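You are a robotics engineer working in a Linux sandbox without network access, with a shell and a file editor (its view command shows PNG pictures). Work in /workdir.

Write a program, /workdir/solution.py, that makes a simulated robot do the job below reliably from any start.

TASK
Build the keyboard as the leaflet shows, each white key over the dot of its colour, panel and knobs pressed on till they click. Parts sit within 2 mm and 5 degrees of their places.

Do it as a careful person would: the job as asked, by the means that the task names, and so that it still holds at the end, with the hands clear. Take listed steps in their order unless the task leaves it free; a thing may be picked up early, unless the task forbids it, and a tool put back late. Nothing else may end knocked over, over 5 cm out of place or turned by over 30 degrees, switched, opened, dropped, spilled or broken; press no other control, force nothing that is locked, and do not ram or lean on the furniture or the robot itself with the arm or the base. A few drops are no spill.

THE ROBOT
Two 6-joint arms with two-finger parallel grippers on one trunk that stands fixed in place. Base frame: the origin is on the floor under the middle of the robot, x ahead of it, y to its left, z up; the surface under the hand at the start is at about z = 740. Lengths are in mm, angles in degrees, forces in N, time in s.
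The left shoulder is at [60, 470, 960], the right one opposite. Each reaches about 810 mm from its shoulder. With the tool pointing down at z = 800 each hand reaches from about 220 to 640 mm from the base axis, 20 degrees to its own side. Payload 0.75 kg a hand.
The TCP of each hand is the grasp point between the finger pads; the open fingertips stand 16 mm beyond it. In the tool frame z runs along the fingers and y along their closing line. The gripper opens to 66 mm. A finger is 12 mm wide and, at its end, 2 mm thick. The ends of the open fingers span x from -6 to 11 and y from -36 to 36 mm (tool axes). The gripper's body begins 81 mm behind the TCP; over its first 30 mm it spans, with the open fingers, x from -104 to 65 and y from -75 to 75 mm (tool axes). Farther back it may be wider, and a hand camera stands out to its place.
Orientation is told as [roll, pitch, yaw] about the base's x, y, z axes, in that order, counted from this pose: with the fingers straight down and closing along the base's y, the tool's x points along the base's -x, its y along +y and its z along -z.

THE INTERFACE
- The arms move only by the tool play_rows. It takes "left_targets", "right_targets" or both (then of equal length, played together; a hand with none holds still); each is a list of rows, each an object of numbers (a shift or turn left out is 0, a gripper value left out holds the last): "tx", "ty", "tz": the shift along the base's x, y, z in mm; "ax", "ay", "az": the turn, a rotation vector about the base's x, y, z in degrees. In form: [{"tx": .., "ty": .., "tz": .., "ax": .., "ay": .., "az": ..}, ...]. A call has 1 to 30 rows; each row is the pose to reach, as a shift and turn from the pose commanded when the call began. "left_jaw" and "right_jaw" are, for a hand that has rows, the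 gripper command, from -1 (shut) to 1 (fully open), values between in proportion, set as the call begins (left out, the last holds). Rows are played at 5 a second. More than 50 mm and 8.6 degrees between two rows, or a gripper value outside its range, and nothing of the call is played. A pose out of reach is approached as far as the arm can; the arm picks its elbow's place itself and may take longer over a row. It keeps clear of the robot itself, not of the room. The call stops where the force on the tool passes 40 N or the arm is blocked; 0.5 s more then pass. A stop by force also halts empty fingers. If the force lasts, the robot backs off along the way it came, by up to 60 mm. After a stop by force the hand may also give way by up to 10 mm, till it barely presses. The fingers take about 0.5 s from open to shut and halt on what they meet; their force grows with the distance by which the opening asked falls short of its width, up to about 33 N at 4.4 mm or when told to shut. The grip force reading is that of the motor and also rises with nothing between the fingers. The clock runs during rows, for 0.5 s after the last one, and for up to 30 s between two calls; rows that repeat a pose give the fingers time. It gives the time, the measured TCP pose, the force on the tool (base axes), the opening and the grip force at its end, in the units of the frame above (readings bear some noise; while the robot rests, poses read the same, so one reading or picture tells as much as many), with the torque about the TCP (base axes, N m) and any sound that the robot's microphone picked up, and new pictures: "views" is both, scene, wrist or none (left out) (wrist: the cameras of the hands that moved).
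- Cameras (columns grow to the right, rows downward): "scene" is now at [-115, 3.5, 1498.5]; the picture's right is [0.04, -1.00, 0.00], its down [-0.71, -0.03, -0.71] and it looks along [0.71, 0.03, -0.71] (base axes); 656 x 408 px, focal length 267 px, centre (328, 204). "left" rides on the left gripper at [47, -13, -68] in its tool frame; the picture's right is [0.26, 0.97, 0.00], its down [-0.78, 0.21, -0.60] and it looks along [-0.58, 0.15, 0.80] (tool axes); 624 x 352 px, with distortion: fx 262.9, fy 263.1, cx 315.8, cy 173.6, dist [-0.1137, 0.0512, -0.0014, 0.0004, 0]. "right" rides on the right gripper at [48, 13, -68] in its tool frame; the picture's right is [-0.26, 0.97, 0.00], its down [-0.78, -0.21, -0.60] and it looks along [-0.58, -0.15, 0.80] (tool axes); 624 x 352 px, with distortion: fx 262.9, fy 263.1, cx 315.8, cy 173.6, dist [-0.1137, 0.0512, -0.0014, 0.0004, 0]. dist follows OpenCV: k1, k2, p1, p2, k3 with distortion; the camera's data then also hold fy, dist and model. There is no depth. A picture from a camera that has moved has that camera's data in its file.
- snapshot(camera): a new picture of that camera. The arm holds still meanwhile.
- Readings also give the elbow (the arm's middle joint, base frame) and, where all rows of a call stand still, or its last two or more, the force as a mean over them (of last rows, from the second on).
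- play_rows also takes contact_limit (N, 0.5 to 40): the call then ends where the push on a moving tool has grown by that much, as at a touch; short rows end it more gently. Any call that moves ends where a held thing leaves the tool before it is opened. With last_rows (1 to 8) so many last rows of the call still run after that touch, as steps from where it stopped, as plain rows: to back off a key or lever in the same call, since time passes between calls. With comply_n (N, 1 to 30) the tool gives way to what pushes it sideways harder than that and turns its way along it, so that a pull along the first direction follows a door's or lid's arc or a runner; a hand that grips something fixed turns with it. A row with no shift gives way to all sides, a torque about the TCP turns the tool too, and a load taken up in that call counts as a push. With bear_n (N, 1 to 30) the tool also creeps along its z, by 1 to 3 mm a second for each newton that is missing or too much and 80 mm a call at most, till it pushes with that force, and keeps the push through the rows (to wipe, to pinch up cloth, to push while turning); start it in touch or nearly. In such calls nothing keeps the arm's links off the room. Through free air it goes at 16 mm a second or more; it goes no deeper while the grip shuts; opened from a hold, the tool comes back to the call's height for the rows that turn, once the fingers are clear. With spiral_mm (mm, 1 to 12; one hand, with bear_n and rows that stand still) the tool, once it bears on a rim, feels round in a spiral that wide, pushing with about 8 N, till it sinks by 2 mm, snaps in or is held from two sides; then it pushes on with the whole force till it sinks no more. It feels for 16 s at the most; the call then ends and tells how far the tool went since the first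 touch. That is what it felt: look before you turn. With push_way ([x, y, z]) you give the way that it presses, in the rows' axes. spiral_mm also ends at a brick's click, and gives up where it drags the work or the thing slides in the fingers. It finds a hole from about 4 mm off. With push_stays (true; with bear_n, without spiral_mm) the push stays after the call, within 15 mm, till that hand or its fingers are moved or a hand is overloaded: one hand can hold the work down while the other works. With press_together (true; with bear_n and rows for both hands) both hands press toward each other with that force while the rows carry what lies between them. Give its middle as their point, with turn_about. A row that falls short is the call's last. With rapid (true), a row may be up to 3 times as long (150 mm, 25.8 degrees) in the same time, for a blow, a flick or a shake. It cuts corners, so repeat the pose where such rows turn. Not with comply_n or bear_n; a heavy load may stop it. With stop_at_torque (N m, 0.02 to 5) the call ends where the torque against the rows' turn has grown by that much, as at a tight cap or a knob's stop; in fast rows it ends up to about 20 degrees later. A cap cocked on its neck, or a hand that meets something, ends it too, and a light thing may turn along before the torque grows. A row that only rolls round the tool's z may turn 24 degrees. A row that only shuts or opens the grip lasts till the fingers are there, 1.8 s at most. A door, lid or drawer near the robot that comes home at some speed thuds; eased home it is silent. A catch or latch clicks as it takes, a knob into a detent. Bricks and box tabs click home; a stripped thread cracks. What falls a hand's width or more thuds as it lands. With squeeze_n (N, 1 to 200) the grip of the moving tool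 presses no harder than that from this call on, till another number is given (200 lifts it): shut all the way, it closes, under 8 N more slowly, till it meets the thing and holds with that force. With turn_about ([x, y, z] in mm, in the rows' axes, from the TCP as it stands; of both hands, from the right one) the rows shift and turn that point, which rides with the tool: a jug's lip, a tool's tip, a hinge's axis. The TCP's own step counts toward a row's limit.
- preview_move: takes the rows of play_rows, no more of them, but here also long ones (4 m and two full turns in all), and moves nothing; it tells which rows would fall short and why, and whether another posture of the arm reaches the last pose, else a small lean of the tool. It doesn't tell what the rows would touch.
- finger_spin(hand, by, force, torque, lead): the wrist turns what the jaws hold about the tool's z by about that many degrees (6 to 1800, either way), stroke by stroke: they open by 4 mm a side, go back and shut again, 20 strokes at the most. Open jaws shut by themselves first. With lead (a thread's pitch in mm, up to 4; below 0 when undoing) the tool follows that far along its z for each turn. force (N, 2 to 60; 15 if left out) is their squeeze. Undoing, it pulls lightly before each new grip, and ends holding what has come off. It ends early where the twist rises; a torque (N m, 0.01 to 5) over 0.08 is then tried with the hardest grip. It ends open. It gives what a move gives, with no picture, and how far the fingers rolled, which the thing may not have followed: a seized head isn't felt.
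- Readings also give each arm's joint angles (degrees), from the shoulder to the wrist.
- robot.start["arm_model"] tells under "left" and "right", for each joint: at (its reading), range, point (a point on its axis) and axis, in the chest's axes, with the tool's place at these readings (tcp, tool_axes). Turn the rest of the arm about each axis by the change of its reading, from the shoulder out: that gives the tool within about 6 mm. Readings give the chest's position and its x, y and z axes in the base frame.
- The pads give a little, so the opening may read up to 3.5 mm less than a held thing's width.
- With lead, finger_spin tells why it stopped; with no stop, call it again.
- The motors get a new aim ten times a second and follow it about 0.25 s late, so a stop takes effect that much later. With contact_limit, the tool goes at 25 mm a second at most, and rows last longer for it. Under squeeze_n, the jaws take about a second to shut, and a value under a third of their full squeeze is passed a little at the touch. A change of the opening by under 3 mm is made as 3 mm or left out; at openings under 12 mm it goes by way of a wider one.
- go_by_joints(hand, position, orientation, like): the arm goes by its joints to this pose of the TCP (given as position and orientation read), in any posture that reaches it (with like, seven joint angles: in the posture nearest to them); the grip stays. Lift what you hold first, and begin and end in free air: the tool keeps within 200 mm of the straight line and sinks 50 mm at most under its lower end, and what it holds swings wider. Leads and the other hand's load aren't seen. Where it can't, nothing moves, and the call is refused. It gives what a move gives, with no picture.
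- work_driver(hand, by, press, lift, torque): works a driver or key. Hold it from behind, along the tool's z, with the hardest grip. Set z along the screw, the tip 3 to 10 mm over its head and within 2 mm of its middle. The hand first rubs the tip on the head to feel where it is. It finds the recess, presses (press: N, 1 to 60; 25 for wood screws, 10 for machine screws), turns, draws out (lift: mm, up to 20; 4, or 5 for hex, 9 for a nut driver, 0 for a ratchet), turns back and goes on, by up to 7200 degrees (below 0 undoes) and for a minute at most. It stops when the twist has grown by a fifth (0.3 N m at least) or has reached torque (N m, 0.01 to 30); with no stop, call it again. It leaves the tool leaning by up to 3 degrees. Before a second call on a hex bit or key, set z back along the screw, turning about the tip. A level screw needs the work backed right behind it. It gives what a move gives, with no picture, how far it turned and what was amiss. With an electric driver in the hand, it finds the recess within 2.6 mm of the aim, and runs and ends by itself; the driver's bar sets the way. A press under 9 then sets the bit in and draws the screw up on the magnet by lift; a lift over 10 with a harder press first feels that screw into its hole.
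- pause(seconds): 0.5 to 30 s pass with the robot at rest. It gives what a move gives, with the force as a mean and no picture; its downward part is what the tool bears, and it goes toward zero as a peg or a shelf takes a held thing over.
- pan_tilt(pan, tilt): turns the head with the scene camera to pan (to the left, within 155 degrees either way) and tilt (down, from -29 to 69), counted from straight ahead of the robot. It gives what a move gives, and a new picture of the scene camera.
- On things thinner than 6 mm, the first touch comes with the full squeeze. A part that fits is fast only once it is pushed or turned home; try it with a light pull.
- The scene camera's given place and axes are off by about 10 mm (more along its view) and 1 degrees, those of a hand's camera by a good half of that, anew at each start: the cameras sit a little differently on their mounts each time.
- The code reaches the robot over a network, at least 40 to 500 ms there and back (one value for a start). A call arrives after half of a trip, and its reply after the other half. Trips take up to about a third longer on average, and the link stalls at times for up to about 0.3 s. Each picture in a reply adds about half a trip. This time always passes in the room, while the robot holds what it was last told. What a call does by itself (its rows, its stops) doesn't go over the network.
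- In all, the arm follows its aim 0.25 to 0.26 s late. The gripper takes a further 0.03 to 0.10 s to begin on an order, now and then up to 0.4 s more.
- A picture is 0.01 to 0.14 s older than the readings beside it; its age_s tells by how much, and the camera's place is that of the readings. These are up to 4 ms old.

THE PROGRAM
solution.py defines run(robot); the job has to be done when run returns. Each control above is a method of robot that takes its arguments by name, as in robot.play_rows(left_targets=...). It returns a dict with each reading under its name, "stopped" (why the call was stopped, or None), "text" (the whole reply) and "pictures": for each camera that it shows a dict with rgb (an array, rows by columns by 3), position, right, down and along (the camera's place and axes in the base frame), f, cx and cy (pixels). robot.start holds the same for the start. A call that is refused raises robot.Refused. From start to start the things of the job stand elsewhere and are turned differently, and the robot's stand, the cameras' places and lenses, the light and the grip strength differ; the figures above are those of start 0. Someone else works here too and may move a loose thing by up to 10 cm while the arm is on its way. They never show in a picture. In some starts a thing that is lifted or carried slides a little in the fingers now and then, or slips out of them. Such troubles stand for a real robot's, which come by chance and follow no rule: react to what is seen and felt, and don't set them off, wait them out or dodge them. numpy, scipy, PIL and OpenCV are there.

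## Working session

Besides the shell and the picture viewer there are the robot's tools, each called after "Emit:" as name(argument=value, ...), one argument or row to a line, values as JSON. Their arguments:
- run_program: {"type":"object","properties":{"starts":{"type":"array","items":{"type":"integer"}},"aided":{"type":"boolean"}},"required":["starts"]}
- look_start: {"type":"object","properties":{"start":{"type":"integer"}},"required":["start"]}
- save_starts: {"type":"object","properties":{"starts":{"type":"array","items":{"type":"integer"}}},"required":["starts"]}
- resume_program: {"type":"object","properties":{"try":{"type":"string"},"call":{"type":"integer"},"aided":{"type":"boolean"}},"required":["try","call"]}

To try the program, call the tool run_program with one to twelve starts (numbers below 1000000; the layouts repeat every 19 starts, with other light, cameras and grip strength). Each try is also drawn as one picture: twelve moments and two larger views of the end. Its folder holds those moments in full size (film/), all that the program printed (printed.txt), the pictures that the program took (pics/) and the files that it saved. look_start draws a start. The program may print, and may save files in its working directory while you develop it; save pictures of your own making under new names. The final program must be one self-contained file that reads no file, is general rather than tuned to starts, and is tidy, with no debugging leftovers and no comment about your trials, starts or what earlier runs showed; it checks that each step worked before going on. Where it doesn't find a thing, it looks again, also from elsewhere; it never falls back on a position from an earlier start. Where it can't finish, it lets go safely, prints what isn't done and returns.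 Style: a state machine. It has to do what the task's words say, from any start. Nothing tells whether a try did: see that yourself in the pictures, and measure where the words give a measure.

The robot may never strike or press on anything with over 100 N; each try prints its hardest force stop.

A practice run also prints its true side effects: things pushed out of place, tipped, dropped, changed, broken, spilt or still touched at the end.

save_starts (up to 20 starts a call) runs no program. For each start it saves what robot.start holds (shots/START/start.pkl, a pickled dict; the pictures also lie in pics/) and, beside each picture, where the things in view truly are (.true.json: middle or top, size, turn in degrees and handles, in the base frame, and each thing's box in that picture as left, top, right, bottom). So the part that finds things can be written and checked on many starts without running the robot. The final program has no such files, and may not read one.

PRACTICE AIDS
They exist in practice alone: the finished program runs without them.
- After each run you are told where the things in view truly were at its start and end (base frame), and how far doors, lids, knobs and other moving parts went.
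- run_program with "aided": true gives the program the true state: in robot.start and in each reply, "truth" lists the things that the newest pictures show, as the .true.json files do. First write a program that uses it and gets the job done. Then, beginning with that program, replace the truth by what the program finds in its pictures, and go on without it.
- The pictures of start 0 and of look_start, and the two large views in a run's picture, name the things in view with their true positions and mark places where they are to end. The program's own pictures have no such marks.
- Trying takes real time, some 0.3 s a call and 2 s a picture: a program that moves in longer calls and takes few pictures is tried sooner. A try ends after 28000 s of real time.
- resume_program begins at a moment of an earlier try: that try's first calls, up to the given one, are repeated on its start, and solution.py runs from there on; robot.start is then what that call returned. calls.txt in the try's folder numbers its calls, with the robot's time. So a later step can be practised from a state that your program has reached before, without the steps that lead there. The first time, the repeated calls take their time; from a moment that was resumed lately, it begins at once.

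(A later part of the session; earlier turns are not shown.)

```bash
cd /workdir; cat src/30_views.py src/60_finding.py
```

```text
# ---------------------------------------------------------------- pictures and model fitting

GLARE, GLARE_SPREAD = 0.2, 0.5


class View:
    """An undistorted picture, its camera's pose and the pixels that the fingers leave free."""

    def __init__(self, picture, pose):
        self.pose, self.f = pose, picture['f']
        rgb = picture['rgb'].astype(np.float32)
        height, width = rgb.shape[:2]
        self.centre = np.array([picture['cx'], picture['cy']], float)
        self.free = np.ones((height, width), np.uint8)
        if 'dist' in picture:
            lens = np.array([[self.f, 0, picture['cx']], [0, picture['fy'], picture['cy']], [0, 0, 1]])
            self.centre += (20, 12)
            plain = np.array([[self.f, 0, self.centre[0]], [0, self.f, self.centre[1]], [0, 0, 1]])
            maps = cv2.initUndistortRectifyMap(lens, np.array(picture['dist'], float), None, plain,
                                               (width + 40, height + 24), cv2.CV_32FC1)
            rgb = cv2.remap(rgb, *maps, cv2.INTER_CUBIC, borderMode=cv2.BORDER_REPLICATE)
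            self.free = cv2.remap(self.free, *maps, cv2.INTER_NEAREST)
        self.rgb = rgb
        self.free = cv2.erode(self.free, np.ones((5, 5), np.uint8), borderValue=0)
        self.inside = self.free.copy()

    def project(self, points):
        local = apply(inv(self.pose), points)
        return self.f * local[..., :2] / np.maximum(local[..., 2:], 4.0) + self.centre

    def ground(self, pixels, height):
        """Where the rays through these pixels meet a level plane."""
        pixels = np.asarray(pixels, float)
        rays = ((pixels - self.centre) / self.f) @ self.pose[:3, :2].T + self.pose[:3, 2]
        return self.pose[:3, 3] + rays * (height - self.pose[2, 3]) / np.minimum(rays[..., 2:], -0.05)

    def is_free(self, pixels):
        column, row = np.round(pixels).astype(int).T
        return self.free[np.clip(row, 0, len(self.free) - 1), np.clip(column, 0, self.free.shape[1] - 1)] > 0

    def colours(self, pixels):
        pixels = pixels.astype(np.float32)
        return cv2.remap(self.rgb, pixels[..., 0], pixels[..., 1], cv2.INTER_CUBIC, borderMode=cv2.BORDER_REPLICATE)

    def paint(self, canvas, shape, pose, value=1, origin=(0, 0), top_only=False):
        for solid in shape.solids:
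            corners = solid.corners
            if top_only:
                face = np.argmax(solid.normals @ pose[2, :3])
                corners = corners[corners @ solid.normals[face] > solid.offsets[face] - 0.1]
            fill_hull(canvas, self.project(apply(pose, corners)) - origin, value)
        return canvas

    def visible(self, shape, pose, blockers=()):
        """The shape's edge samples in sight, and for each the way in space toward its brighter side."""
        eye = apply(inv(pose), self.pose[:3, 3])
        rows = shape.samples
        pixels = self.project(apply(pose, rows[:, :3]))
        rays = eye - rows[:, :3]
        rays /= norm(rays)[:, None]
        facing = np.stack([(rows[:, 6:9] * rays).sum(1), (rows[:, 9:12] * rays).sum(1)], 1)
        outline = facing.min(1) <= 0
        keep = np.where(rows[:, 12] > 0, outline & (facing.max(1) > 0), facing.max(1) > 0.12)
        keep &= self.is_free(pixels) & (np.abs((rows[:, 3:6] * rays).sum(1)) < 0.97)
        rows, facing, outline = rows[keep], facing[keep], outline[keep]
        keep = np.ones(len(rows), bool)
        for other, other_pose in [(shape, pose), *blockers]:
            into = inv(other_pose) @ pose
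            if other.solids and len(rows):
                keep &= ~other.hides(apply(into, rows[:, :3]), apply(into, eye))
        rows, facing, outline = rows[keep], facing[keep], outline[keep]
        first, second = rows[:, 6:9], rows[:, 9:12]
        brighter = np.zeros((len(rows), 3))
        if shape.tone < 0:
            brighter = (first + second) * (outline | (facing.min(1) < 0.12))[:, None]
        elif shape.tone > 0:
            up = pose[2, :3]
            for top, side, seen in ((first, second, facing[:, 0]), (second, first, facing[:, 1])):
                brighter -= side * ((top @ up > 0.8) & (side @ up < 0.5) & (seen > 0))[:, None]
        marks = (first == second).all(1)
        brighter[marks] = shape.tone * np.cross(rows[:, 3:6], first)[marks]
        return rows[:, :3], rows[:, 3:6], brighter

    def edges(self, shape, pose, window, blockers=()):
        """Looks for the shape's edges within a window: points, pixels found, normals, and weights with polarities."""
        points, tangents, brighter = self.visible(shape, pose, blockers)
        if not len(points):
            return points, np.zeros((0, 2)), np.zeros((0, 2)), np.zeros(0)
        pixels = self.project(apply(pose, points))
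        along = self.project(apply(pose, points + 0.2 * tangents)) - pixels
        along /= norm(along)[:, None] + 1e-9
        across = along[:, ::-1] * (-1, 1)
        polarity = np.sign(((self.project(apply(pose, points + 0.2 * brighter)) - pixels) * across).sum(1))
        polarity *= norm(brighter) > 0
        steps = np.arange(-window - 1.5, window + 1.51, 0.5)
        track = pixels[:, None] + steps[:, None] * across[:, None]
        profile = sum(self.colours(track + k * along[:, None]) for k in (-1, 0, 1)) / 3
        slope, light_slope = (np.where(polarity[:, None] == 0, norm(change), polarity[:, None] * change.sum(2) / 3 ** 0.5)
                              for change in (level[:, 2:] - level[:, :-2] for level in (profile, profile ** 2)))
        steps, index = steps[1:-1], np.arange(len(points))
        peak = slope[:, 2:-2] * (slope[:, 2:-2] >= np.maximum(slope[:, 1:-3], slope[:, 3:-1]))
        best = np.argmax(peak * np.exp(-0.5 * (steps[2:-2] / window) ** 2), 1)
        weight = np.clip((peak[index, best] - 5) / 15, 0, 1)
        best += 1 + np.argmax([light_slope[index, best + k] for k in (1, 2, 3)], 0)
        before, top, after = (light_slope[index, best + k] for k in (-1, 0, 1))
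        offset = steps[best] + np.clip(0.25 * (before - after) / np.minimum(before - 2 * top + after, -1e-6), -0.4, 0.4)
        worth = np.where((polarity == 0) & (shape.tone != 0), 0.3, 1)
        return points, pixels + (offset + GLARE * polarity)[:, None] * across, across, np.c_[weight * worth, worth, polarity]


def fill_hull(canvas, pixels, value):
    hull = cv2.convexHull(np.round(np.clip(pixels, -3e3, 3e3) * 16).astype(np.int32))
    cv2.fillConvexPoly(canvas, hull, value, cv2.LINE_8, 4)


class Fit:
    """A shape's pose fitted to the edges in some views, held loosely to a guess.

    Each sight is (view, shape, blockers). `spread` gives the guess's uncertainty in the shape's own frame.
    `share` is the part of the expected edges that was found in place and `count` their number; `ends` is
    that part among the edges that fix the shape lengthwise or sideways, whichever is less.
    """

    def __init__(self, sights, guess, spread, windows=(6, 4, 2.5, 2), start=None):
        self.pose = guess if start is None else start
        self.share, self.count, self.ends, self.information = 0.0, 0, 0.0, np.zeros((7, 7))
        hold, self.glare = 1 / np.r_[spread, GLARE_SPREAD] ** 2, 0.0
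        for window in windows:
            found = [(view, *view.edges(shape, self.pose, window, blockers)) for view, shape, blockers in sights]
            found = [item for item in found if len(item[1])]
            if not found:
                return
            weight, worth, polarity = np.concatenate([item[4] for item in found]).T
            for _ in range(4):
                error, slopes = (np.concatenate(part) for part in zip(*(self.misfit(*item[:4]) for item in found)))
                error, slopes = error - self.glare * polarity, np.c_[slopes, -polarity]
                trust = weight / (1 + (3 * error / window) ** 2) * 16 / window ** 2
                self.information = slopes.T @ (slopes * trust[:, None])
                pull = slopes.T @ (trust * error) + hold * np.r_[untwist(inv(guess) @ self.pose), self.glare]
                step = np.linalg.solve(self.information + np.diag(hold), pull)
                self.pose, self.glare = self.pose @ twist(-step), self.glare - step[6]
        weight = weight * np.exp(-0.5 * (error / 0.7) ** 2)
        bearing = slopes[:, :2] ** 2 / (slopes[:, :3] ** 2).sum(1, keepdims=True)
        self.count = weight.sum()
        self.share, self.ends = self.count / worth.sum(), (weight @ bearing / (worth @ bearing + 0.5)).min()

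    @property
    def merit(self):
        return self.share * (self.ends + 0.5) * self.count ** 0.3

    def misfit(self, view, points, pixels, across):
        into = inv(view.pose) @ self.pose
        local = apply(into, points)
        depth = np.maximum(local[:, 2:], 4.0)
        flat = local[:, :2] / depth
        error = ((view.f * flat + view.centre - pixels) * across).sum(1)
        slope = (view.f / depth * np.c_[across, -(across * flat).sum(1)]) @ into[:3, :3]
        return error, np.c_[slope, np.radians(np.cross(points, slope))]


def match(view, evidence, layers, poses, reach, margin=2, top_only=False):
    """Slides each pose's painted outline over a map of evidence: (score, moved pose), the best first."""
    results, shape = [], layers[0][0]
    for pose in poses:
        pixels = view.project(apply(pose, shape.corners))
        low, high = np.floor(pixels.min(0)).astype(int) - margin, np.ceil(pixels.max(0)).astype(int) + margin
        if (high - low).max() > 900:
            continue
        stamp = np.zeros((high - low)[::-1], np.float32)
        for layer, value in layers:
            view.paint(stamp, layer, pose, value, low, top_only)
        window = cv2.warpAffine(evidence, np.float32([[1, 0, reach - low[0]], [0, 1, reach - low[1]]]),
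                                tuple(int(n) for n in high - low + 2 * reach), flags=cv2.INTER_NEAREST)
        _, score, _, place = cv2.minMaxLoc(cv2.matchTemplate(window, stamp, cv2.TM_CCORR))
        middle = apply(pose, shape.middle)
        moved = view.ground(view.project(middle) + np.array(place) - reach, middle[2])
        results.append((score, shift(*(moved - middle)) @ pose))
    return sorted(results, key=lambda result: -result[0])


def best_fit(sights, guess, spread, scatter, tries, windows=(5, 3, 2, 2)):
    """The best of several fits that begin scattered about the guess."""
    random, middle = np.random.default_rng(0), shift(*sights[0][1].middle)
    starts = [guess @ middle @ twist(random.normal(size=6) * scatter * bool(k)) @ inv(middle) for k in range(tries)]
    return max((Fit(sights, guess, spread, windows, start) for start in starts), key=lambda fit: fit.merit)


# ---------------------------------------------------------------- finding the loose parts

# How much of the red, green and blue light each key's dot takes away.
DOTS = [(0.28, 1.18, 1.29), (0.06, 0.49, 0.95), (0.03, 0.14, 0.85), (0.87, 0.49, 0.89),
        (1.07, 0.40, 0.42), (1.02, 0.79, 0.38), (0.63, 0.97, 0.43), (0.01, 0.26, 0.19)]
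PALE = WHITE_KEYS + [STRIP, PANEL]
TIPPED = {BLACK_KEY: (90, -90), WHEEL: (68, -68), KNOB: (90,), STRIP: (), PANEL: (),
          **{key: (25, -25, 90, -90, 180) for key in WHITE_KEYS}}
FLOORS = {STRIP: (8, 0), PANEL: (8, 0), WHEEL: (1.5,)}
SPIN_AXIS = {KNOB: 2, WHEEL: 1}


class Thing:
    """A part that was seen. `sure` is false for a white key whose dot has not been read."""

    def __init__(self, shape, pose, quality, sure=True, distance=0.0, square=True):
        self.shape, self.pose, self.quality, self.sure = shape, squared(shape, pose) if square else pose, quality, sure
        self.rank = quality + 0.2 * sure - distance / 1500

    @property
    def middle(self):
        return apply(self.pose, self.shape.middle)

    @property
    def bottom(self):
        return apply(self.pose, self.shape.corners)[:, 2].min()

    @property
    def on_stand(self):
        return self.shape in (STRIP, PANEL, WHEEL) and self.pose[2, 2] > 0.98 and self.bottom > MAT_Z + (-3 if self.shape is WHEEL else 4)

    def overlaps(self, other):
        core = self.shape.middle + np.linspace(-0.4, 0.4, 21)[:, None] * (self.shape.high - self.shape.low) * longest(self.shape)
        return (other.shape.depth(apply(inv(other.pose) @ self.pose, core)) > -2).mean() > 0.25


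def longest(shape):
    return np.eye(3)[np.argmax(shape.high - shape.low)]


def squared(shape, pose):
    """Of the poses in which a symmetric part looks the same, the plainest."""
    if shape in (STRIP, WHEEL) and pose[1, 1] < 0:
        pose = pose @ turn('z', 180)
    if shape is WHEEL:
        return pose @ turn('y', np.degrees(np.arctan2(pose[2, 0], pose[2, 2])))
    if shape is KNOB:
        way = pose[0, :2] if abs(pose[2, 2]) > 0.8 else (pose[2, 1], -pose[2, 0])
        return pose @ turn('z', heading(way))
    return pose


def resting(shape, axes, x, y, floor):
    """The pose with these axes whose middle is over a point and whose lowest corner is on a floor."""
    middle = apply(axes, shape.middle)
    return shift(x - middle[0], y - middle[1], floor - apply(axes, shape.corners)[:, 2].min()) @ axes


def freedom(shape, pose, across, height, tilt, yaw):
    """A spread that is given for level and upright ways, in the shape's own frame."""
    upright = pose[2, :3] ** 2
    spread = np.r_[across ** (1 - upright) * height ** upright, tilt ** (1 - upright) * yaw ** upright]
    if shape in SPIN_AXIS:
        spread[3 + SPIN_AXIS[shape]] = 0.001
    if shape is STRIP:
        spread[4] = 0.1
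    return spread


def dot_mismatch(view, shape, pose):
    """How unlike its own dot the colour at a white key's dot is (under 1: like it), or None if it isn't in sight."""
    dot, plain = (view.project(apply(pose, np.c_[circle(x, 0, 5.8, 16), np.full(16, 15.7)])) for x in (-18.1, 1.0))
    ray = apply(inv(pose), view.pose[:3, 3]) - (-18.1, 0, 15.7)
    if view.is_free(dot).mean() < 0.7 or ray[2] < 0.35 * norm(ray):
        return None
    white, colour = (np.median(view.colours(pixels[None])[0], 0) for pixels in (plain, dot[view.is_free(dot)]))
    taken, own = np.log(np.maximum(white, 1) / np.maximum(colour, 1)) + 1e-6, DOTS[WHITE_KEYS.index(shape)]
    return max(angle_between(taken, own) / 14, abs(np.log(norm(taken) / norm(own))) / 0.75)


class Search:
    """Finds parts in one view: light and dark patches are matched with outlines, then fitted edge by edge."""

    def __init__(self, view, known, area, floor=MAT_Z - 3):
        self.view, self.known, self.floor, self.hints = view, list(known), floor, []
        self.scale = view.f / norm(view.ground(view.centre - (0, 50), floor) - view.pose[:3, 3])
        ground = view.ground(np.indices(view.free.shape)[::-1].transpose(1, 2, 0), floor + 8)
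        self.open = view.free * area(ground) * (norm(ground - view.pose[:3, 3]) < 1.8 * (view.pose[2, 3] - floor))
        for shape, pose in self.known:
            self.cover(shape, pose)
        red, green, blue = cv2.split(cv2.GaussianBlur(view.rgb, (0, 0), 0.7).clip(8, 255))
        usual = np.median(green[self.open > 0]) if self.open.any() else 128
        around = cv2.medianBlur(np.uint8(np.where(self.open > 0, green, usual)), min(int(70 * self.scale), 120) * 2 + 1)
        contrast = np.log(green / around)
        warmth, greenness = np.log((red + 10) / (blue + 10)), np.log((green + 10) / np.sqrt((red + 10) * (blue + 10)))
        mat = (self.open > 0) & (np.abs(warmth) < 0.2) & (np.abs(contrast) < 0.1)
        warmth -= np.median(warmth[mat]) if mat.sum() > 2000 else 0
        grey = np.minimum((0.32 - np.abs(warmth - 0.03)) / 0.06, (0.11 - np.abs(greenness - 0.02)) / 0.03)
        self.light = np.minimum((contrast - 0.15) / 0.08, grey).clip(-1, 1).astype(np.float32)
        self.dark = np.minimum((-0.4 - contrast) / 0.3, grey + 1).clip(-1, 1).astype(np.float32)

    def cover(self, shape, pose):
        self.open[cv2.dilate(self.view.paint(np.zeros_like(self.open), shape, pose), np.ones((5, 5))) > 0] = 0

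    def patches(self, evidence):
        """The place and area of each patch that nothing known explains, the largest first."""
        solid = cv2.morphologyEx(np.uint8(evidence > 0) * self.open, cv2.MORPH_OPEN, np.ones((int(2.5 * self.scale) + 2,) * 2))
        count, labels, stats, centres = cv2.connectedComponentsWithStats(solid)
        for k in sorted(range(1, count), key=lambda k: -stats[k, 4]):
            place = self.view.ground(centres[k], self.floor + 15)
            away = place - self.view.pose[:3, 3]
            area = stats[k, 4] * (away @ self.view.pose[:3, 2]) ** 3 / self.view.f ** 2 / -away[2]
            if area > 90:
                yield place, area

    def outlines(self, shape, poses, reach):
        evidence = (self.light if shape in PALE else self.dark) * self.open
        return match(self.view, evidence, [(shape, 1)], poses, int(reach * self.scale) + 1, top_only=shape in PALE)

    def fill(self, shape, pose):
        """The part of the outline that is in sight, and the part of that which has the shape's tone."""
        stamp = self.view.paint(np.zeros_like(self.open), shape, pose, top_only=shape in PALE) * self.open > 0
        pixels = self.view.project(apply(pose, shape.samples[:, :3]))
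        seen = self.view.is_free(pixels).mean() * stamp.any()
        if shape is KNOB:
            evidence = np.maximum(self.light, self.dark) if (self.dark[stamp] > 0).sum() > 0.06 * stamp.sum() else self.dark
        else:
            evidence = self.light if shape in PALE else self.dark
        return seen, (evidence[stamp] > -0.5).sum() / (stamp.sum() + 1)

    def fit(self, shape, pose, tries=3):
        """The thing that a guess leads to. One view tells height and tilt only for the pale parts."""
        spread = freedom(shape, pose, 8, 6, 5, 5) if shape in PALE else freedom(shape, pose, 8, 0.1, 0.3, 5)
        near = [item for item in self.known if norm(apply(item[1], item[0].middle) - pose[:3, 3]) < 60 + norm(item[0].high - item[0].low)]
        fit = best_fit([(self.view, shape, near)], pose, spread, np.minimum(spread, (3, 1, 1, 2, 1, 1)), tries, (6, 4, 2.5, 2))
        seen, fill = self.fill(shape, fit.pose)
        quality, sure = (fit.share + fit.ends) / 2 * min(1, seen + 0.1) * min(1, fill / 0.7), True
        if shape in WHITE_KEYS:
            mismatch = dot_mismatch(self.view, shape, fit.pose)
            sure = mismatch is not None and mismatch < 1
            quality *= 1 - 0.05 * mismatch if sure else 0.5 if fit.pose[2, 2] > 0.6 else 0.9
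        thing = Thing(shape, fit.pose, quality, sure, norm(fit.pose[:3, 3] - self.view.pose[:3, 3]))
        thing.quality *= self.floor - 16 < thing.bottom < self.floor + 45
        return thing

    def explain(self, shapes, model, place, reach, turns, lift=0):
        """Finds where a model's outline fits near a place, then tries the shapes there, first level, then tipped."""
        poses = [resting(model, turn('z', yaw), *place[:2], self.floor + lift) for yaw in turns]
        score, pose = max(self.outlines(model, poses, reach), key=lambda result: result[0], default=(0, None))
        seen, fill = self.fill(model, pose) if score > 0 else (0, 0)
        if seen < 0.6 or fill < 0.5:
            return []
        middle, yaws = apply(pose, model.middle), heading(pose[:3, 0]) + np.linspace(-0.6, 0.6, 5) * turns.step
        things = []
        for rolls in ((0,), TIPPED[model]):
            guesses = []
            for shape, roll, back in itertools.product(shapes, rolls, (0, 180)):
                poses = [resting(shape, turn('z', yaw + back) @ turn('x', roll), *middle[:2], self.floor + lift)
                         for yaw in yaws[::1 + (len(rolls) > 2)]]
                for score, pose in self.outlines(shape, poses, 12)[:1]:
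                    mismatch = dot_mismatch(self.view, shape, pose) if shape in WHITE_KEYS else None
                    guesses.append((score * (1 if mismatch is None else 2 if mismatch < 1.5 else 0.8), shape, pose))
            guesses.sort(key=lambda guess: -guess[0])
            things += [self.fit(shape, pose) for _, shape, pose in guesses[:2 * len(rolls)]]
            if any(thing.quality > 0.7 for thing in things):
                break
        return things

    def light_things(self, place, area, shapes):
        things, whites = [], [shape for shape in shapes if shape in WHITE_KEYS]
        if KNOB in shapes and area < 300:
            things.append(self.fit(KNOB, resting(KNOB, SAME, *place[:2], self.floor)))
        if PANEL in shapes and area > 4000:
            things += self.explain([PANEL], PANEL, place, 50, range(0, 180, 5), 8)
        if whites and 500 < area and not any(thing.quality > 0.7 for thing in things):
            things += self.explain(whites, WHITE_KEYS[1], place, 40, range(0, 360, 7))
        if STRIP in shapes and 500 < area and not any(thing.quality > 0.7 for thing in things):
            things += self.explain([STRIP], STRIP, place, 60, range(0, 180, 4), 8)
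        return things

    def dark_things(self, place, area, shapes):
        things = []
        if BLACK_KEY in shapes and area > 200:
            things += self.explain([BLACK_KEY], BLACK_KEY, place, 30, range(0, 360, 10))
        if WHEEL in shapes and 300 < area < 3000 and not any(thing.quality > 0.7 for thing in things):
            things += self.explain([WHEEL], WHEEL, place, 15, range(0, 180, 10), 5)
        if KNOB in shapes and 150 < area < 600 and not any(thing.quality > 0.5 for thing in things):
            things += self.explain([KNOB], KNOB, place, 10, range(0, 180, 30))
        return things

    def find(self, shapes):
        """The things of these shapes. Patches left unexplained become hints."""
        found = []
        for evidence, explain in ((self.light, self.light_things), (self.dark, self.dark_things)):
            tried = []
            while len(tried) < 16:
                patch = next((patch for patch in self.patches(evidence) if all(norm(patch[0] - old) > 3 for old in tried)), None)
                if patch is None:
                    break
                tried.append(patch[0])
                best = max(explain(*patch, shapes), key=lambda thing: thing.quality, default=None)
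                if best is not None and best.quality > 0.5:
                    found.append(best)
                    self.known.append((best.shape, best.pose))
                    self.cover(best.shape, best.pose)
                else:
                    self.hints.append(patch)
        return found


class Bench:
    """What is known of the table: the case, the parts fitted to it, the loose parts and unexplained patches."""

    def __init__(self, case):
        self.case = self.mat = case
        self.fitted, self.things, self.hints, self.stands, self.failed = [], [], [], [], []
        self.missing = [STRIP, *WHITE_KEYS, *[BLACK_KEY] * 5, WHEEL, PANEL, *[KNOB] * 3]

    def area(self, points):
        points = apply(inv(self.mat), points)
        return (points[..., 0] > -165) & (points[..., 0] < 250) & (np.abs(points[..., 1]) < 600)

    def fixtures(self):
        return [(CASE_HULL, self.case)] + [(shape, self.case) for shape in self.fitted]

    def observe(self, view):
        """Brings the list of loose things up to date with a view."""
        search = Search(view, self.fixtures(), self.area)
        pool, settled = [], []
        for thing in self.things:
            seen, fill = (0, 0) if self.holds(thing) else search.fill(thing.shape, thing.pose)
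            again = [search.fit(thing.shape, thing.pose)] if seen > 0.6 else []
            pool += [other for other in again if other.quality > 0.5] + [thing] * int(seen < 0.5 or fill > 0.45)
            settled += [other for other in again if other.quality > 0.8 and other.sure]
        for thing in settled:
            search.cover(thing.shape, thing.pose)
        fresh = search.find(list(dict.fromkeys(self.missing)))
        self.things = []
        for thing in sorted(pool + fresh, key=lambda thing: -thing.rank):
            twins = sum(other.shape is thing.shape and other.sure for other in self.things)
            if twins < self.missing.count(thing.shape) + (not thing.sure) and not any(
                    thing.overlaps(other) or other.overlaps(thing) for other in self.things):
                self.things.append(thing)
        self.hints = [hint for hint in self.hints if all(norm(hint[0] - new[0]) > 25 for new in search.hints)] + search.hints

    def odd_places(self):
        """Where the largest patches lie that belong to no known thing."""
        hints = [hint for hint in self.hints
                 if all(thing.shape.depth(apply(inv(thing.pose), hint[0])) < -15 for thing in self.things)]
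        return [place for place, _ in sorted(hints, key=lambda hint: -hint[1])[:5]]

    def measure(self, thing, side, above):
        """Fixes a thing's pose from two views. Tells whether it was found in both."""
        shape, others = thing.shape, self.surroundings(self.case) + [
            (other.shape, other.pose) for other in self.things if other is not thing and norm(other.middle - thing.middle) < 130]
        spread, middle = freedom(shape, thing.pose, 6, 6, 5, 5), shift(*thing.middle)
        guesses = [thing.pose] + [middle @ turn('z', 180) @ inv(middle) @ thing.pose] * (shape in (BLACK_KEY, PANEL))
        fits = []
        for slides in ((0,), (-24, -12, 12, 24) * (shape not in SPIN_AXIS)):
            fits += [best_fit([(side, shape, others), (above, shape, others)], guess @ shift(*slide * longest(shape)),
                              spread, spread * 0.35, 6, (8, 5, 4, 3)) for guess in guesses for slide in slides]
            both = max(fits, key=lambda fit: fit.merit)
            if both.ends > 0.4:
                break
        pose, exact = self.settled(shape, both.pose)
        spread = freedom(shape, pose, 3, *((0.1, 0.2) if exact else (0.7, 1)), 2)
        fits = [best_fit([(view, shape, others)], pose, spread, spread * 0.4, 4) for view in (side, above)]
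        thing.pose = squared(shape, fits[1].pose)
        return min(fit.share for fit in fits) > 0.35 and norm(fits[0].pose[:3, 3] - fits[1].pose[:3, 3]) < 4

    def settled(self, shape, pose):
        """A pose that is nearly flat on the mat, the table or a stand, made exactly so; and whether it was."""
        local = inv(self.case) @ pose
        up = np.round(local[2, :3]) * (np.abs(local[2, :3]).max() > np.cos(np.radians(3.5 if shape in PALE else 6)))
        if up.any():
            axes = frame((0, 0, 0), Rotation.align_vectors([(0, 0, 1)], [local[:3, :3] @ up])[0].as_matrix() @ local[:3, :3])
            middle = apply(local, shape.middle)
            for floor in MAT_LEVEL + np.array(FLOORS.get(shape, (0, TABLE_Z - MAT_Z))):
                flat = resting(shape, axes, *middle[:2], floor)
                if abs(apply(flat, shape.middle)[2] - middle[2]) < 3.5:
                    return self.case @ flat, True
        return pose, False

    def surroundings(self, case):
        return [(shape, case) for shape in (CASE, *self.fitted)]

    def fit_case(self, view, guess, others):
        """The case's pose in a close view, from its own edges and those of the parts on it; or None."""
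        items = self.surroundings(guess)
        sights = [(view, shape, [item for item in items if item[0] is not shape] + others) for shape, _ in items]
        fit = best_fit(sights, guess, (3, 3, 3, 1, 1, 1), (1.5, 1.5, 1, 0.2, 0.2, 0.2), 3)
        if fit.share < 0.58:
            wide = best_fit(sights, guess, (8, 8, 3, 1, 1, 3), (4, 4, 1, 0.2, 0.2, 1.5), 10, (8, 5, 3, 2, 2))
            fit = wide if wide.merit > 1.2 * fit.merit else fit
        self.share = fit.share
        return fit.pose if fit.share > 0.35 and fit.count > 40 else None

    def seated(self, view, shape, slot, case):
        """Whether a view shows a part in its slot, and no other pose nearby explains the view much better."""
        sights = [(view, shape, self.surroundings(case))]
        tight = best_fit(sights, case @ slot, freedom(shape, slot, 0.5, 0.4, 0.3, 0.4), 0.3, 3, (3, 2, 2))
        free = best_fit(sights, shift(z=4) @ case @ slot, freedom(shape, slot, 0.5, 4, 2, 0.4), freedom(shape, slot, 0.3, 3, 1.5, 0.3), 10, (3, 2, 2))
        rise = seating(shape, inv(case @ slot) @ free.pose)[1]
        self.verdict = tight.share, tight.count, free.merit / (tight.merit + 1e-6), seating(shape, inv(case @ slot) @ free.pose)
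        return tight.share > (0.6 if shape in PALE else 0.28) and (free.merit < 1.25 * tight.merit or rise < 2)

    def move_case(self, seen):
        motion = untwist(inv(self.case) @ seen)
        self.case = self.case @ shift(*motion[:2]) @ turn('z', motion[5])

    def holds(self, thing):
        """Whether a thing lies in or on the case."""
        return CASE_BASE.depth(apply(inv(self.case), thing.middle) * (1, 1, 0) - (0, 0, 5)) > 0

    def take(self, thing):
        self.things.remove(thing)
        if thing.on_stand:
            self.stands.append((STANDS[thing.shape], thing.pose))

    def install(self, shape, slot):
        self.missing.remove(shape)
        self.fitted.append(shape.moved(slot))
```

```bash
cd /workdir; cat src/40_arm.py src/50_calibration.py
```

```text
# ---------------------------------------------------------------- the arms

UPPER_ARM, FOREARM, WRIST_TO_TCP = (60.0, 300.0), 300.0, 199.7
JOINT_LOW = np.array([-150.0, -60.0, 26.0, -160.0, 12.0, -168.0])
JOINT_HIGH = np.array([150.0, 68.5, 165.0, 160.0, 120.0, 168.0])
HALF_SLACK = np.array([0.13, 0.83, 0.35, 0.11, 0.18, 0.17])
RUN_UP = np.array([0.15, 0.45, 0.3, 0.3, 0.3, 0.4])
EASY_ROOM = np.array([10.0, 10.0, 25.0, 15.0, 15.0, 12.0])
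STIFFNESS = np.radians([300.0, 248.0, 232.0, 60.0, 500.0, 500.0]) * 1000
PARKED = np.array([-15.0, 5, 105, 0, 65, -80])
DOWN = turn('y', 180)
DOWNWARD = np.array([0.0, 0.0, -1.0])
TIP = (4.25, 0.0, 16.1)
OPEN = 66.0
HEEL, PLATFORM_EDGE = (-104.0, 0.0, -95.0), (125.0, 755.0)

MOUNTS = {side: frame((47.6, 12.55 * s, -68.15), Rotation.from_matrix(
    [[-0.256 * s, -0.7757, -0.5769], [0.9667, -0.2055 * s, -0.1528 * s], [0, -0.5968, 0.8024]]).as_matrix())
    for side, s in (('left', -1), ('right', 1))}

# One finger in the tool's frame, y counted from its inner face: its straight edges, and two hulls.
FINGER_EDGES = [((8.8, 2.73, 14.69), (17.31, 19.73, -24.57), 30), ((7.2, -0.08, 16.2), (1.4, -0.13, 16.13), 6),
                ((-1.24, 0.05, 14.28), (-19.61, 5.18, -35.83), 30)]
FINGER_HULLS = [np.array([(9.1, 0, 16.2), (9.1, 2.1, 16.2), (-0.6, 0, 16.1), (-0.6, 2.1, 16.1), (19.4, 24.2, -34.8),
                          (22.4, 6.6, -34.8), (-30.3, 8.2, -65), (-30.3, 25, -65)]),
                np.array([(x, y, z) for y in (6.9, 26.2) for x, z in
                          [*circle(15.7, -50.7, 13.2, 16), (-20, -55), (15.7, -78), (18.5, -33)]])]
FINGER_PLANES = [ConvexHull(hull).equations for hull in FINGER_HULLS]
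BODY = np.array([(x, y, -81) for x in np.linspace(-30, 30, 6) for y in np.linspace(-75, 75, 14)]
                + [(x, y, z) for x, z in ((-42, -81), (-54, -81), (-66, -81), (-78, -85), (-91, -90), (-104, -95),
                                          (-104, -108), (-104, -121), (-104, -135)) for y in np.linspace(-33, 33, 7)]
                + [(x, y, z) for x, z in ((40, -72), (48, -65), (57, -59), (66, -68), (66, -80)) for y in np.linspace(-26, 26, 6)])
FINGER = np.concatenate([np.linspace(FINGER_HULLS[0][i], FINGER_HULLS[0][j], n) for i, j, n in
                         ((0, 2, 4), (1, 3, 4), (0, 5, 14), (1, 4, 14), (2, 6, 22), (3, 7, 22))])
TRAVEL_Z = 828.0


def both_fingers(points, width):
    points = points + (0, width / 2, 0)
    return points, points * (1, -1, 1)


def hand_points(width):
    return np.concatenate([BODY, *both_fingers(FINGER, width)])


def finger_gap(points, width):
    """How far points in the tool's frame lie outside the fingers."""
    points = np.stack([points[..., 0], np.abs(points[..., 1]) - width / 2, points[..., 2]], -1)
    return np.min([(points @ planes[:, :3].T + planes[:, 3]).max(-1) for planes in FINGER_PLANES], 0)


class FingerOutline:
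    """The fingers' straight edges at one opening, in the form that `Fit` takes."""
    solids, tone = (), 0

    def __init__(self, width):
        self.samples = np.array([np.r_[point, (line[1] - line[0]) / norm(line[1] - line[0]), 0, 0, -1, 0, 0, -1, 0]
                                 for edge in FINGER_EDGES
                                 for line in both_fingers(np.linspace(*edge), width) for point in line])


def hand_axes(yaw, lean):
    """Fingers down, turned by yaw; a lean brings the camera on top."""
    return turn('z', yaw) @ turn('y', lean) @ DOWN


class Blocked(Exception):
    """A move was stopped or could not be made."""


class Arm:
    """One arm with its calibration, driven in joint space with the joints' slack made up for."""

    def __init__(self, robot, side):
        self.robot, self.side = robot, side
        self.sign = -1 if side == 'left' else 1
        self.shoulder = np.array([60.0, -470.0 * self.sign, 960.0])
        self.offsets, self.seat, self.mount = np.zeros(6), SAME, MOUNTS[side]
        self.trim, self.way = np.zeros(6), np.ones(6)
        self.load, self.clicks = None, 0
        self.read(robot.start)
        self.meant, self.aim = self.joints, self.forward(self.joints + self.sag(self.joints))

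    def forward(self, q):
        s = self.sign
        return (shift(*self.shoulder) @ turn('z', s * q[0]) @ turn('y', q[1]) @ shift(UPPER_ARM[0], 0, UPPER_ARM[1])
                @ turn('y', q[2]) @ shift(z=FOREARM) @ turn('z', s * q[3]) @ turn('y', q[4]) @ turn('z', s * q[5])
                @ shift(z=WRIST_TO_TCP))

    def inverse(self, pose):
        """The joints' angles for a pose or a stack of poses."""
        x, y, z = np.moveaxis(pose[..., :3, 3] - pose[..., :3, 2] * WRIST_TO_TCP - self.shoulder, -1, 0)
        upper, crook, swing = np.hypot(*UPPER_ARM), np.arctan2(*UPPER_ARM), np.arctan2(y, x)
        bend = np.arccos(np.clip((x * x + y * y + z * z - upper ** 2 - FOREARM ** 2) / (2 * upper * FOREARM), -1, 1))
        lift = np.arctan2(np.hypot(x, y), z) - np.arctan2(FOREARM * np.sin(bend), upper + FOREARM * np.cos(bend))
        rows = np.moveaxis(pose[..., :3, :3], (-2, -1), (0, 1))
        ahead, side = np.cos(swing) * rows[0] + np.sin(swing) * rows[1], np.cos(swing) * rows[1] - np.sin(swing) * rows[0]
        under = np.cos(lift + bend) * ahead - np.sin(lift + bend) * rows[2]
        along = np.sin(lift + bend) * ahead + np.cos(lift + bend) * rows[2]
        return np.degrees(np.stack([self.sign * swing, lift - crook, bend + crook, self.sign * np.arctan2(side[2], under[2]),
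                                    np.arccos(np.clip(along[2], -1, 1)), self.sign * np.arctan2(along[1], -along[0])], -1))

    def sag(self, q):
        """What gravity asks of the command beyond the joints' angles."""
        return np.array([0, -0.94 * np.sin(np.radians(q[1])) - 0.97, -0.53 * np.sin(np.radians(q[1] + q[2])), 0, 0.08, 0])

    def read(self, reply):
        self.reply = reply
        axes = Rotation.from_euler('xyz', reply[self.side + '_orientation'], degrees=True).as_matrix()
        self.reading = frame(reply[self.side + '_position'], axes @ DOWN[:3, :3])
        self.joints = self.inverse(self.reading)
        self.width = reply[self.side + '_width']
        self.clicks += any(sound in str(reply.get('heard')) for sound in ('snap', 'click'))

    @property
    def holding(self):
        return self.load is not None and self.width > self.load.width - 5

    def tool_at(self, q):
        return self.forward(q + self.offsets) @ self.seat

    @property
    def tool(self):
        return self.tool_at(self.joints)

    def solve(self, tool):
        return self.inverse(tool @ inv(self.seat)) - self.offsets

    def strain(self, tools, rise=70.0):
        """How near poses, and the same poses raised, bring the joints to their limits or the hand to the robot's platform."""
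        q = np.stack([self.solve(tools), self.solve(shift(z=rise) @ tools)])
        room = np.minimum(q - JOINT_LOW, JOINT_HIGH - q).min(0)
        gap = norm(np.maximum((tools[..., :3, :3] @ HEEL + tools[..., :3, 3])[..., ::2] - PLATFORM_EDGE, 0))
        strain = (np.clip(1 - room / EASY_ROOM, 0, 1) ** 2).sum(-1) + np.clip((130 - gap) / 25, 0, 1) ** 2
        return np.where((room.min(-1) > 0) & (gap > 104), strain, np.inf)

    def view(self):
        """The hand camera's picture of the last reply, or a new one."""
        if self.side not in self.reply.get('pictures', ()):
            self.play([self.aim], views='wrist')
        view = View(self.reply['pictures'][self.side], self.tool @ self.mount)
        view.joints, view.width = self.joints, self.width
        self.mask_fingers(view)
        return view

    def mask_fingers(self, view):
        fingers = np.zeros_like(view.free)
        for hull in FINGER_HULLS:
            for points in both_fingers(hull, self.width):
                fill_hull(fingers, view.project(apply(self.tool, points)), 1)
        view.free[cv2.dilate(fingers, np.ones((9, 9), np.uint8)) > 0] = 0

    def play(self, aims, width=None, **options):
        """Plays commanded poses as rows, with more rows between those that lie far apart."""
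        rows, last = [], self.aim
        for aim in aims:
            step = untwist(inv(last) @ aim)
            count = int(max(norm(step[:3]) / 48, norm(step[3:]) / 8.3)) + 1
            rows += [last @ twist(step * (k + 1) / count) for k in range(count)]
            last = aim
        if width is not None:
            options[self.side + '_jaw'] = float(np.clip(width / OPEN * 2 - 1, -1, 1))
        views = options.pop('views', 'none')
        while rows:
            chunk, rows = rows[:30], rows[30:]
            moves = [np.r_[row[:3, 3] - self.aim[:3, 3], untwist(row @ inv(self.aim))[3:]] for row in chunk]
            options[self.side + '_targets'] = [dict(zip(('tx', 'ty', 'tz', 'ax', 'ay', 'az'), move.tolist())) for move in moves]
            self.read(self.robot.play_rows(views='none' if rows else views, **options))
            self.aim = chunk[-1]
            if self.reply['stopped'] or 'out of reach' in self.reply['text']:
                self.aim = self.forward(self.joints + self.sag(self.joints))
                raise Blocked(self.reply['stopped'] or 'out of reach')

    def command(self, q, way):
        slack = HALF_SLACK + (0, 0.59 * np.sin(np.radians(max(q[1], 0))), 0, 0, 0, 0)
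        return self.forward(q + self.sag(q) + self.trim + slack * way)

    def follow(self, path, then=(), way=None, rest=1, learn=0.5, **options):
        """Leads the joints along a path, taking up each joint's slack where it turns round.

        The angles in `then` follow with the slack taken up in the given way.
        """
        last, aims = self.joints, []
        for q in path:
            moving = np.abs(q - last) > 0.015
            self.way = np.where(moving, np.sign(q - last), self.way)
            aims.append(self.command(q, self.way))
            last = np.where(moving, q, last)
        for last in then:
            self.way = way
            aims.append(self.command(last, way))
        self.play(aims + aims[-1:] * rest, **options)
        self.meant, self.trim = last, self.trim + learn * (last - self.joints)

    def poise(self, tool, down=DOWNWARD, lead=(), **options):
        """Comes to rest just short of a pose, with every joint's slack taken up as for a descent through it."""
        q = self.solve(tool)
        rate = self.solve(shift(*down) @ tool) - q
        way = np.where(rate >= 0, 1.0, -1.0)
        step = 4 * rate + way * RUN_UP
        for _ in range(4):
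            self.follow([*lead, *[q - 2 * step] * 3], [q - 1.5 * step, q - step], way, 2, 0.8, **options)
            lead, beyond = (), self.joints - q
            foreseen = self.tool_at(q + np.where(beyond * way > 0, beyond, 0.2 * (beyond + step)))
            if norm(apply(foreseen, TIP) - apply(tool, TIP)) < 0.9:
                break

    def sink(self, tool, drop, down=DOWNWARD, **options):
        """Goes on from being poised, through the pose and by `drop` beyond it, without turning a joint round.

        It aims a little short, then makes up for what the readings lack. Tells by how much it stays short.
        """
        def lag():
            return drop - (apply(self.tool, TIP) - apply(tool, TIP)) @ down

        below = [self.solve(shift(*depth * down) @ tool) for depth in np.linspace(0, drop - 0.8, int(drop / 3.5) + 2)]
        self.follow([], [*np.linspace(self.meant, below[0], 4)[1:3], *below], self.way, 2, 0)
        self.deepen(np.clip(lag(), 0, 3.5) * (lag() < 6), down, **options)
        return lag()

    def deepen(self, depth, down=DOWNWARD, **options):
        tool = self.tool_at(self.meant)
        below = [self.solve(shift(*step * down) @ tool) for step in np.linspace(0, depth, int(depth / 3.5) + 2)[1:]]
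        self.follow([], below, self.way, 1, 0, **options)

    def press(self, tool, force):
        """Bears straight down at the fingertips, asking of each joint what makes it give its share of the force.

        Most of the shoulder's slack is left out, since taking it up would read as a force.
        """
        q = self.solve(tool)
        levers = np.array([apply(self.tool_at(q + step), TIP)[2] - apply(tool, TIP)[2] for step in 0.1 * np.eye(6)]) / np.radians(0.1)
        give = -force * levers / STIFFNESS
        way = np.where(np.abs(levers) > 15, np.sign(give), np.sign(self.way)) * (1, 0.3, 1, 1, 1, 1)
        self.follow([], [q + give * 0.8, q + give], way, 2, 0)

    def straight(self, start, goal, step):
        motion = untwist(inv(start) @ goal)
        count = int(max(norm(motion[:3]) / step, norm(motion[3:]) * 5 / step)) + 1
        return [self.solve(start @ twist(motion * (k + 1) / count)) for k in range(count)]

    def line(self, tool, step=12.0, **options):
        """Moves the tool straight to a pose."""
        self.follow(self.straight(self.tool, tool, step), **options)

    def lifted(self, tool):
        """The pose, raised till the hand and its load are at travelling height."""
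        points = hand_points(OPEN)
        if self.load is not None:
            points = np.r_[points, apply(self.load.held, self.load.shape.corners)]
        return shift(z=max(0.0, TRAVEL_Z - apply(tool, points)[:, 2].min())) @ tool

    def route(self, tool):
        """The path up to travelling height, across by the joints, and down to a pose."""
        here = self.tool
        up, over = self.lifted(here), self.lifted(tool)
        start, goal = self.solve(up), self.solve(over)
        poses = [self.tool_at(start + (goal - start) * t) for t in np.linspace(0, 1, 9)]
        steps = np.array([untwist(inv(a) @ b) for a, b in zip(poses, poses[1:])])
        count = int(8 * max(norm(steps[:, :3]).max() / 42, norm(steps[:, 3:]).max() / 7.5)) + 1
        path = self.straight(here, up, 20.0) if up[2, 3] > here[2, 3] + 1 else []
        for t in np.r_[0.4, np.arange(1, count + 1) + 0.1, count + 0.7, count + 1] / (count + 1):
            path.append(self.solve(self.lifted(self.tool_at(start + (goal - start) * t))))
        return path + (self.straight(over, tool, 15.0) if over[2, 3] > tool[2, 3] + 1 else [])

    def travel(self, tool, **options):
        self.follow(self.route(tool), **options)

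    def park(self):
        if np.abs(self.joints - PARKED).max() > 5:
            self.travel(self.tool_at(PARKED))

    def grip(self, width, rows=2, **options):
        self.play([self.aim] * rows, width=width, **options)

    def looking(self, target, distance, axes):
        """The tool's poses that show a point in the clear part of the picture, and the camera's rays to it."""
        rays = (axes @ self.mount)[..., :3, :3] @ (0, -0.17, 0.985)
        tools = axes.copy()
        tools[..., :3, 3] = target - distance * rays - axes[..., :3, :3] @ self.mount[:3, 3]
        return tools, rays

# ---------------------------------------------------------------- calibration

def redness(view):
    red, green, blue = cv2.split(view.rgb)
    return (np.clip((red - 1.75 * np.maximum(green, blue) - 5) / 10, -1, 1) * view.free).astype(np.float32)


def spot_case(view):
    """The case's rough pose in a picture of the whole table, or None."""
    evidence = redness(view)
    _, _, stats, centres = cv2.connectedComponentsWithStats(cv2.dilate(np.uint8(evidence > 0), np.ones((5, 5))))
    found = []
    for centre in centres[1:][stats[1:, 4] > 150]:
        x, y, _ = view.ground(centre, MAT_Z + 25)
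        if 200 < x < 800 and abs(y) < 600:
            poses = [shift(x, y, MAT_Z + 10.5) @ turn('z', yaw) @ shift(-64, -23) for yaw in range(-40, 41, 5)]
            for reach in (30, 5):
                best = match(view, evidence, CASE_LAYERS, poses, reach, margin=12)[0]
                poses = [best[1] @ shift(64, 23) @ turn('z', yaw) @ shift(-64, -23) for yaw in range(-6, 7)]
            found += [best] if best[1][0, 3] > 250 else []
    score, pose = max(found, key=lambda result: result[0], default=(0, None))
    return pose if score > 500 * (view.f / 270) ** 2 else None


def fit_case_from_afar(view, guess):
    """Fits the case in a picture of a camera whose pose is known only roughly."""
    evidence = redness(view)
    for reach, yaws in ((90, range(-12, 13, 3)), (10, range(-3, 4))):
        poses = [guess @ shift(64, 23, z) @ turn('z', yaw) @ shift(-64, -23) for yaw in yaws for z in (-14, 0, 14)]
        guess = match(view, evidence, CASE_LAYERS, poses, reach, margin=12)[0][1]
    random, best = np.random.default_rng(0), None
    for attempt in range(14):
        start = guess @ shift(64, 23) @ twist(random.normal(size=6) * (3, 3, 5, 2.5, 2.5, 1) * bool(attempt)) @ shift(-64, -23)
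        fit = Fit([(view, CASE, ())], guess, (15, 15, 15, 5, 5, 5), (10, 7, 5, 3, 2, 2), start)
        best = fit if best is None or fit.count > best.count else best
        if best.share > 0.5 and attempt > 2:
            break
    return best


def fit_mount(arm, views):
    """Finds where the camera sits from the fingers' outlines. Tells whether it did."""
    for view in views:
        view.pose, view.free = MOUNTS[arm.side], view.inside
    sights = [(view, FingerOutline(view.width), ()) for view in views]
    random, best = np.random.default_rng(0), None
    for attempt in range(60):
        start = twist(random.normal(size=6) * (5, 4, 6, 0.3, 0.3, 0.3) * bool(attempt))
        fit = Fit(sights, SAME, (5, 5, 7, 1, 1, 1), (30, 20, 10, 5, 3, 2, 2), start)
        best = fit if best is None or fit.count > best.count else best
        if best.share > 0.7 and attempt > 5:
            break
    arm.mount = inv(best.pose) @ MOUNTS[arm.side]
    return best.share > 0.5


class Calibration:
    """Finds the case's pose and the errors of the joints' readings from the hand cameras' sights of the case."""
    SPREAD = np.r_[30, 30, 1.0, 0.1, 0.1, 3, np.tile(np.r_[[2.5] * 6, 0.8, 0.5, 0.8, 0.3, 0.3, 0.3], 2)]

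    def __init__(self, arms, case):
        self.arms, self.guess, self.case = arms, case, case
        self.values, self.sights = np.zeros(30), []

    def add(self, arm, view, fit):
        floor = np.diag(np.array([0.3, 0.3, 0.3, 0.07, 0.07, 0.07]) ** 2)
        spread = 2 * np.linalg.inv(fit.information[:6, :6] + 1e-4 * np.eye(6)) + floor
        self.sights.append((arm, view.joints, inv(view.pose) @ fit.pose, np.linalg.inv(np.linalg.cholesky(spread))))

    def misfit(self, values):
        self.case = self.guess @ twist(values[:6])
        for arm, own in zip(self.arms, values[6:].reshape(2, 12)):
            arm.offsets, arm.seat = own[:6], twist(own[6:])
        errors = [weight @ untwist(inv(arm.tool_at(q) @ arm.mount @ seen) @ self.case) for arm, q, seen, weight in self.sights]
        return np.r_[np.ravel(errors), values / self.SPREAD]

    def solve(self):
        self.values = least_squares(self.misfit, self.values, loss='soft_l1', f_scale=2, max_nfev=25).x
        return self.misfit(self.values)[:6 * len(self.sights)].reshape(-1, 6)
```

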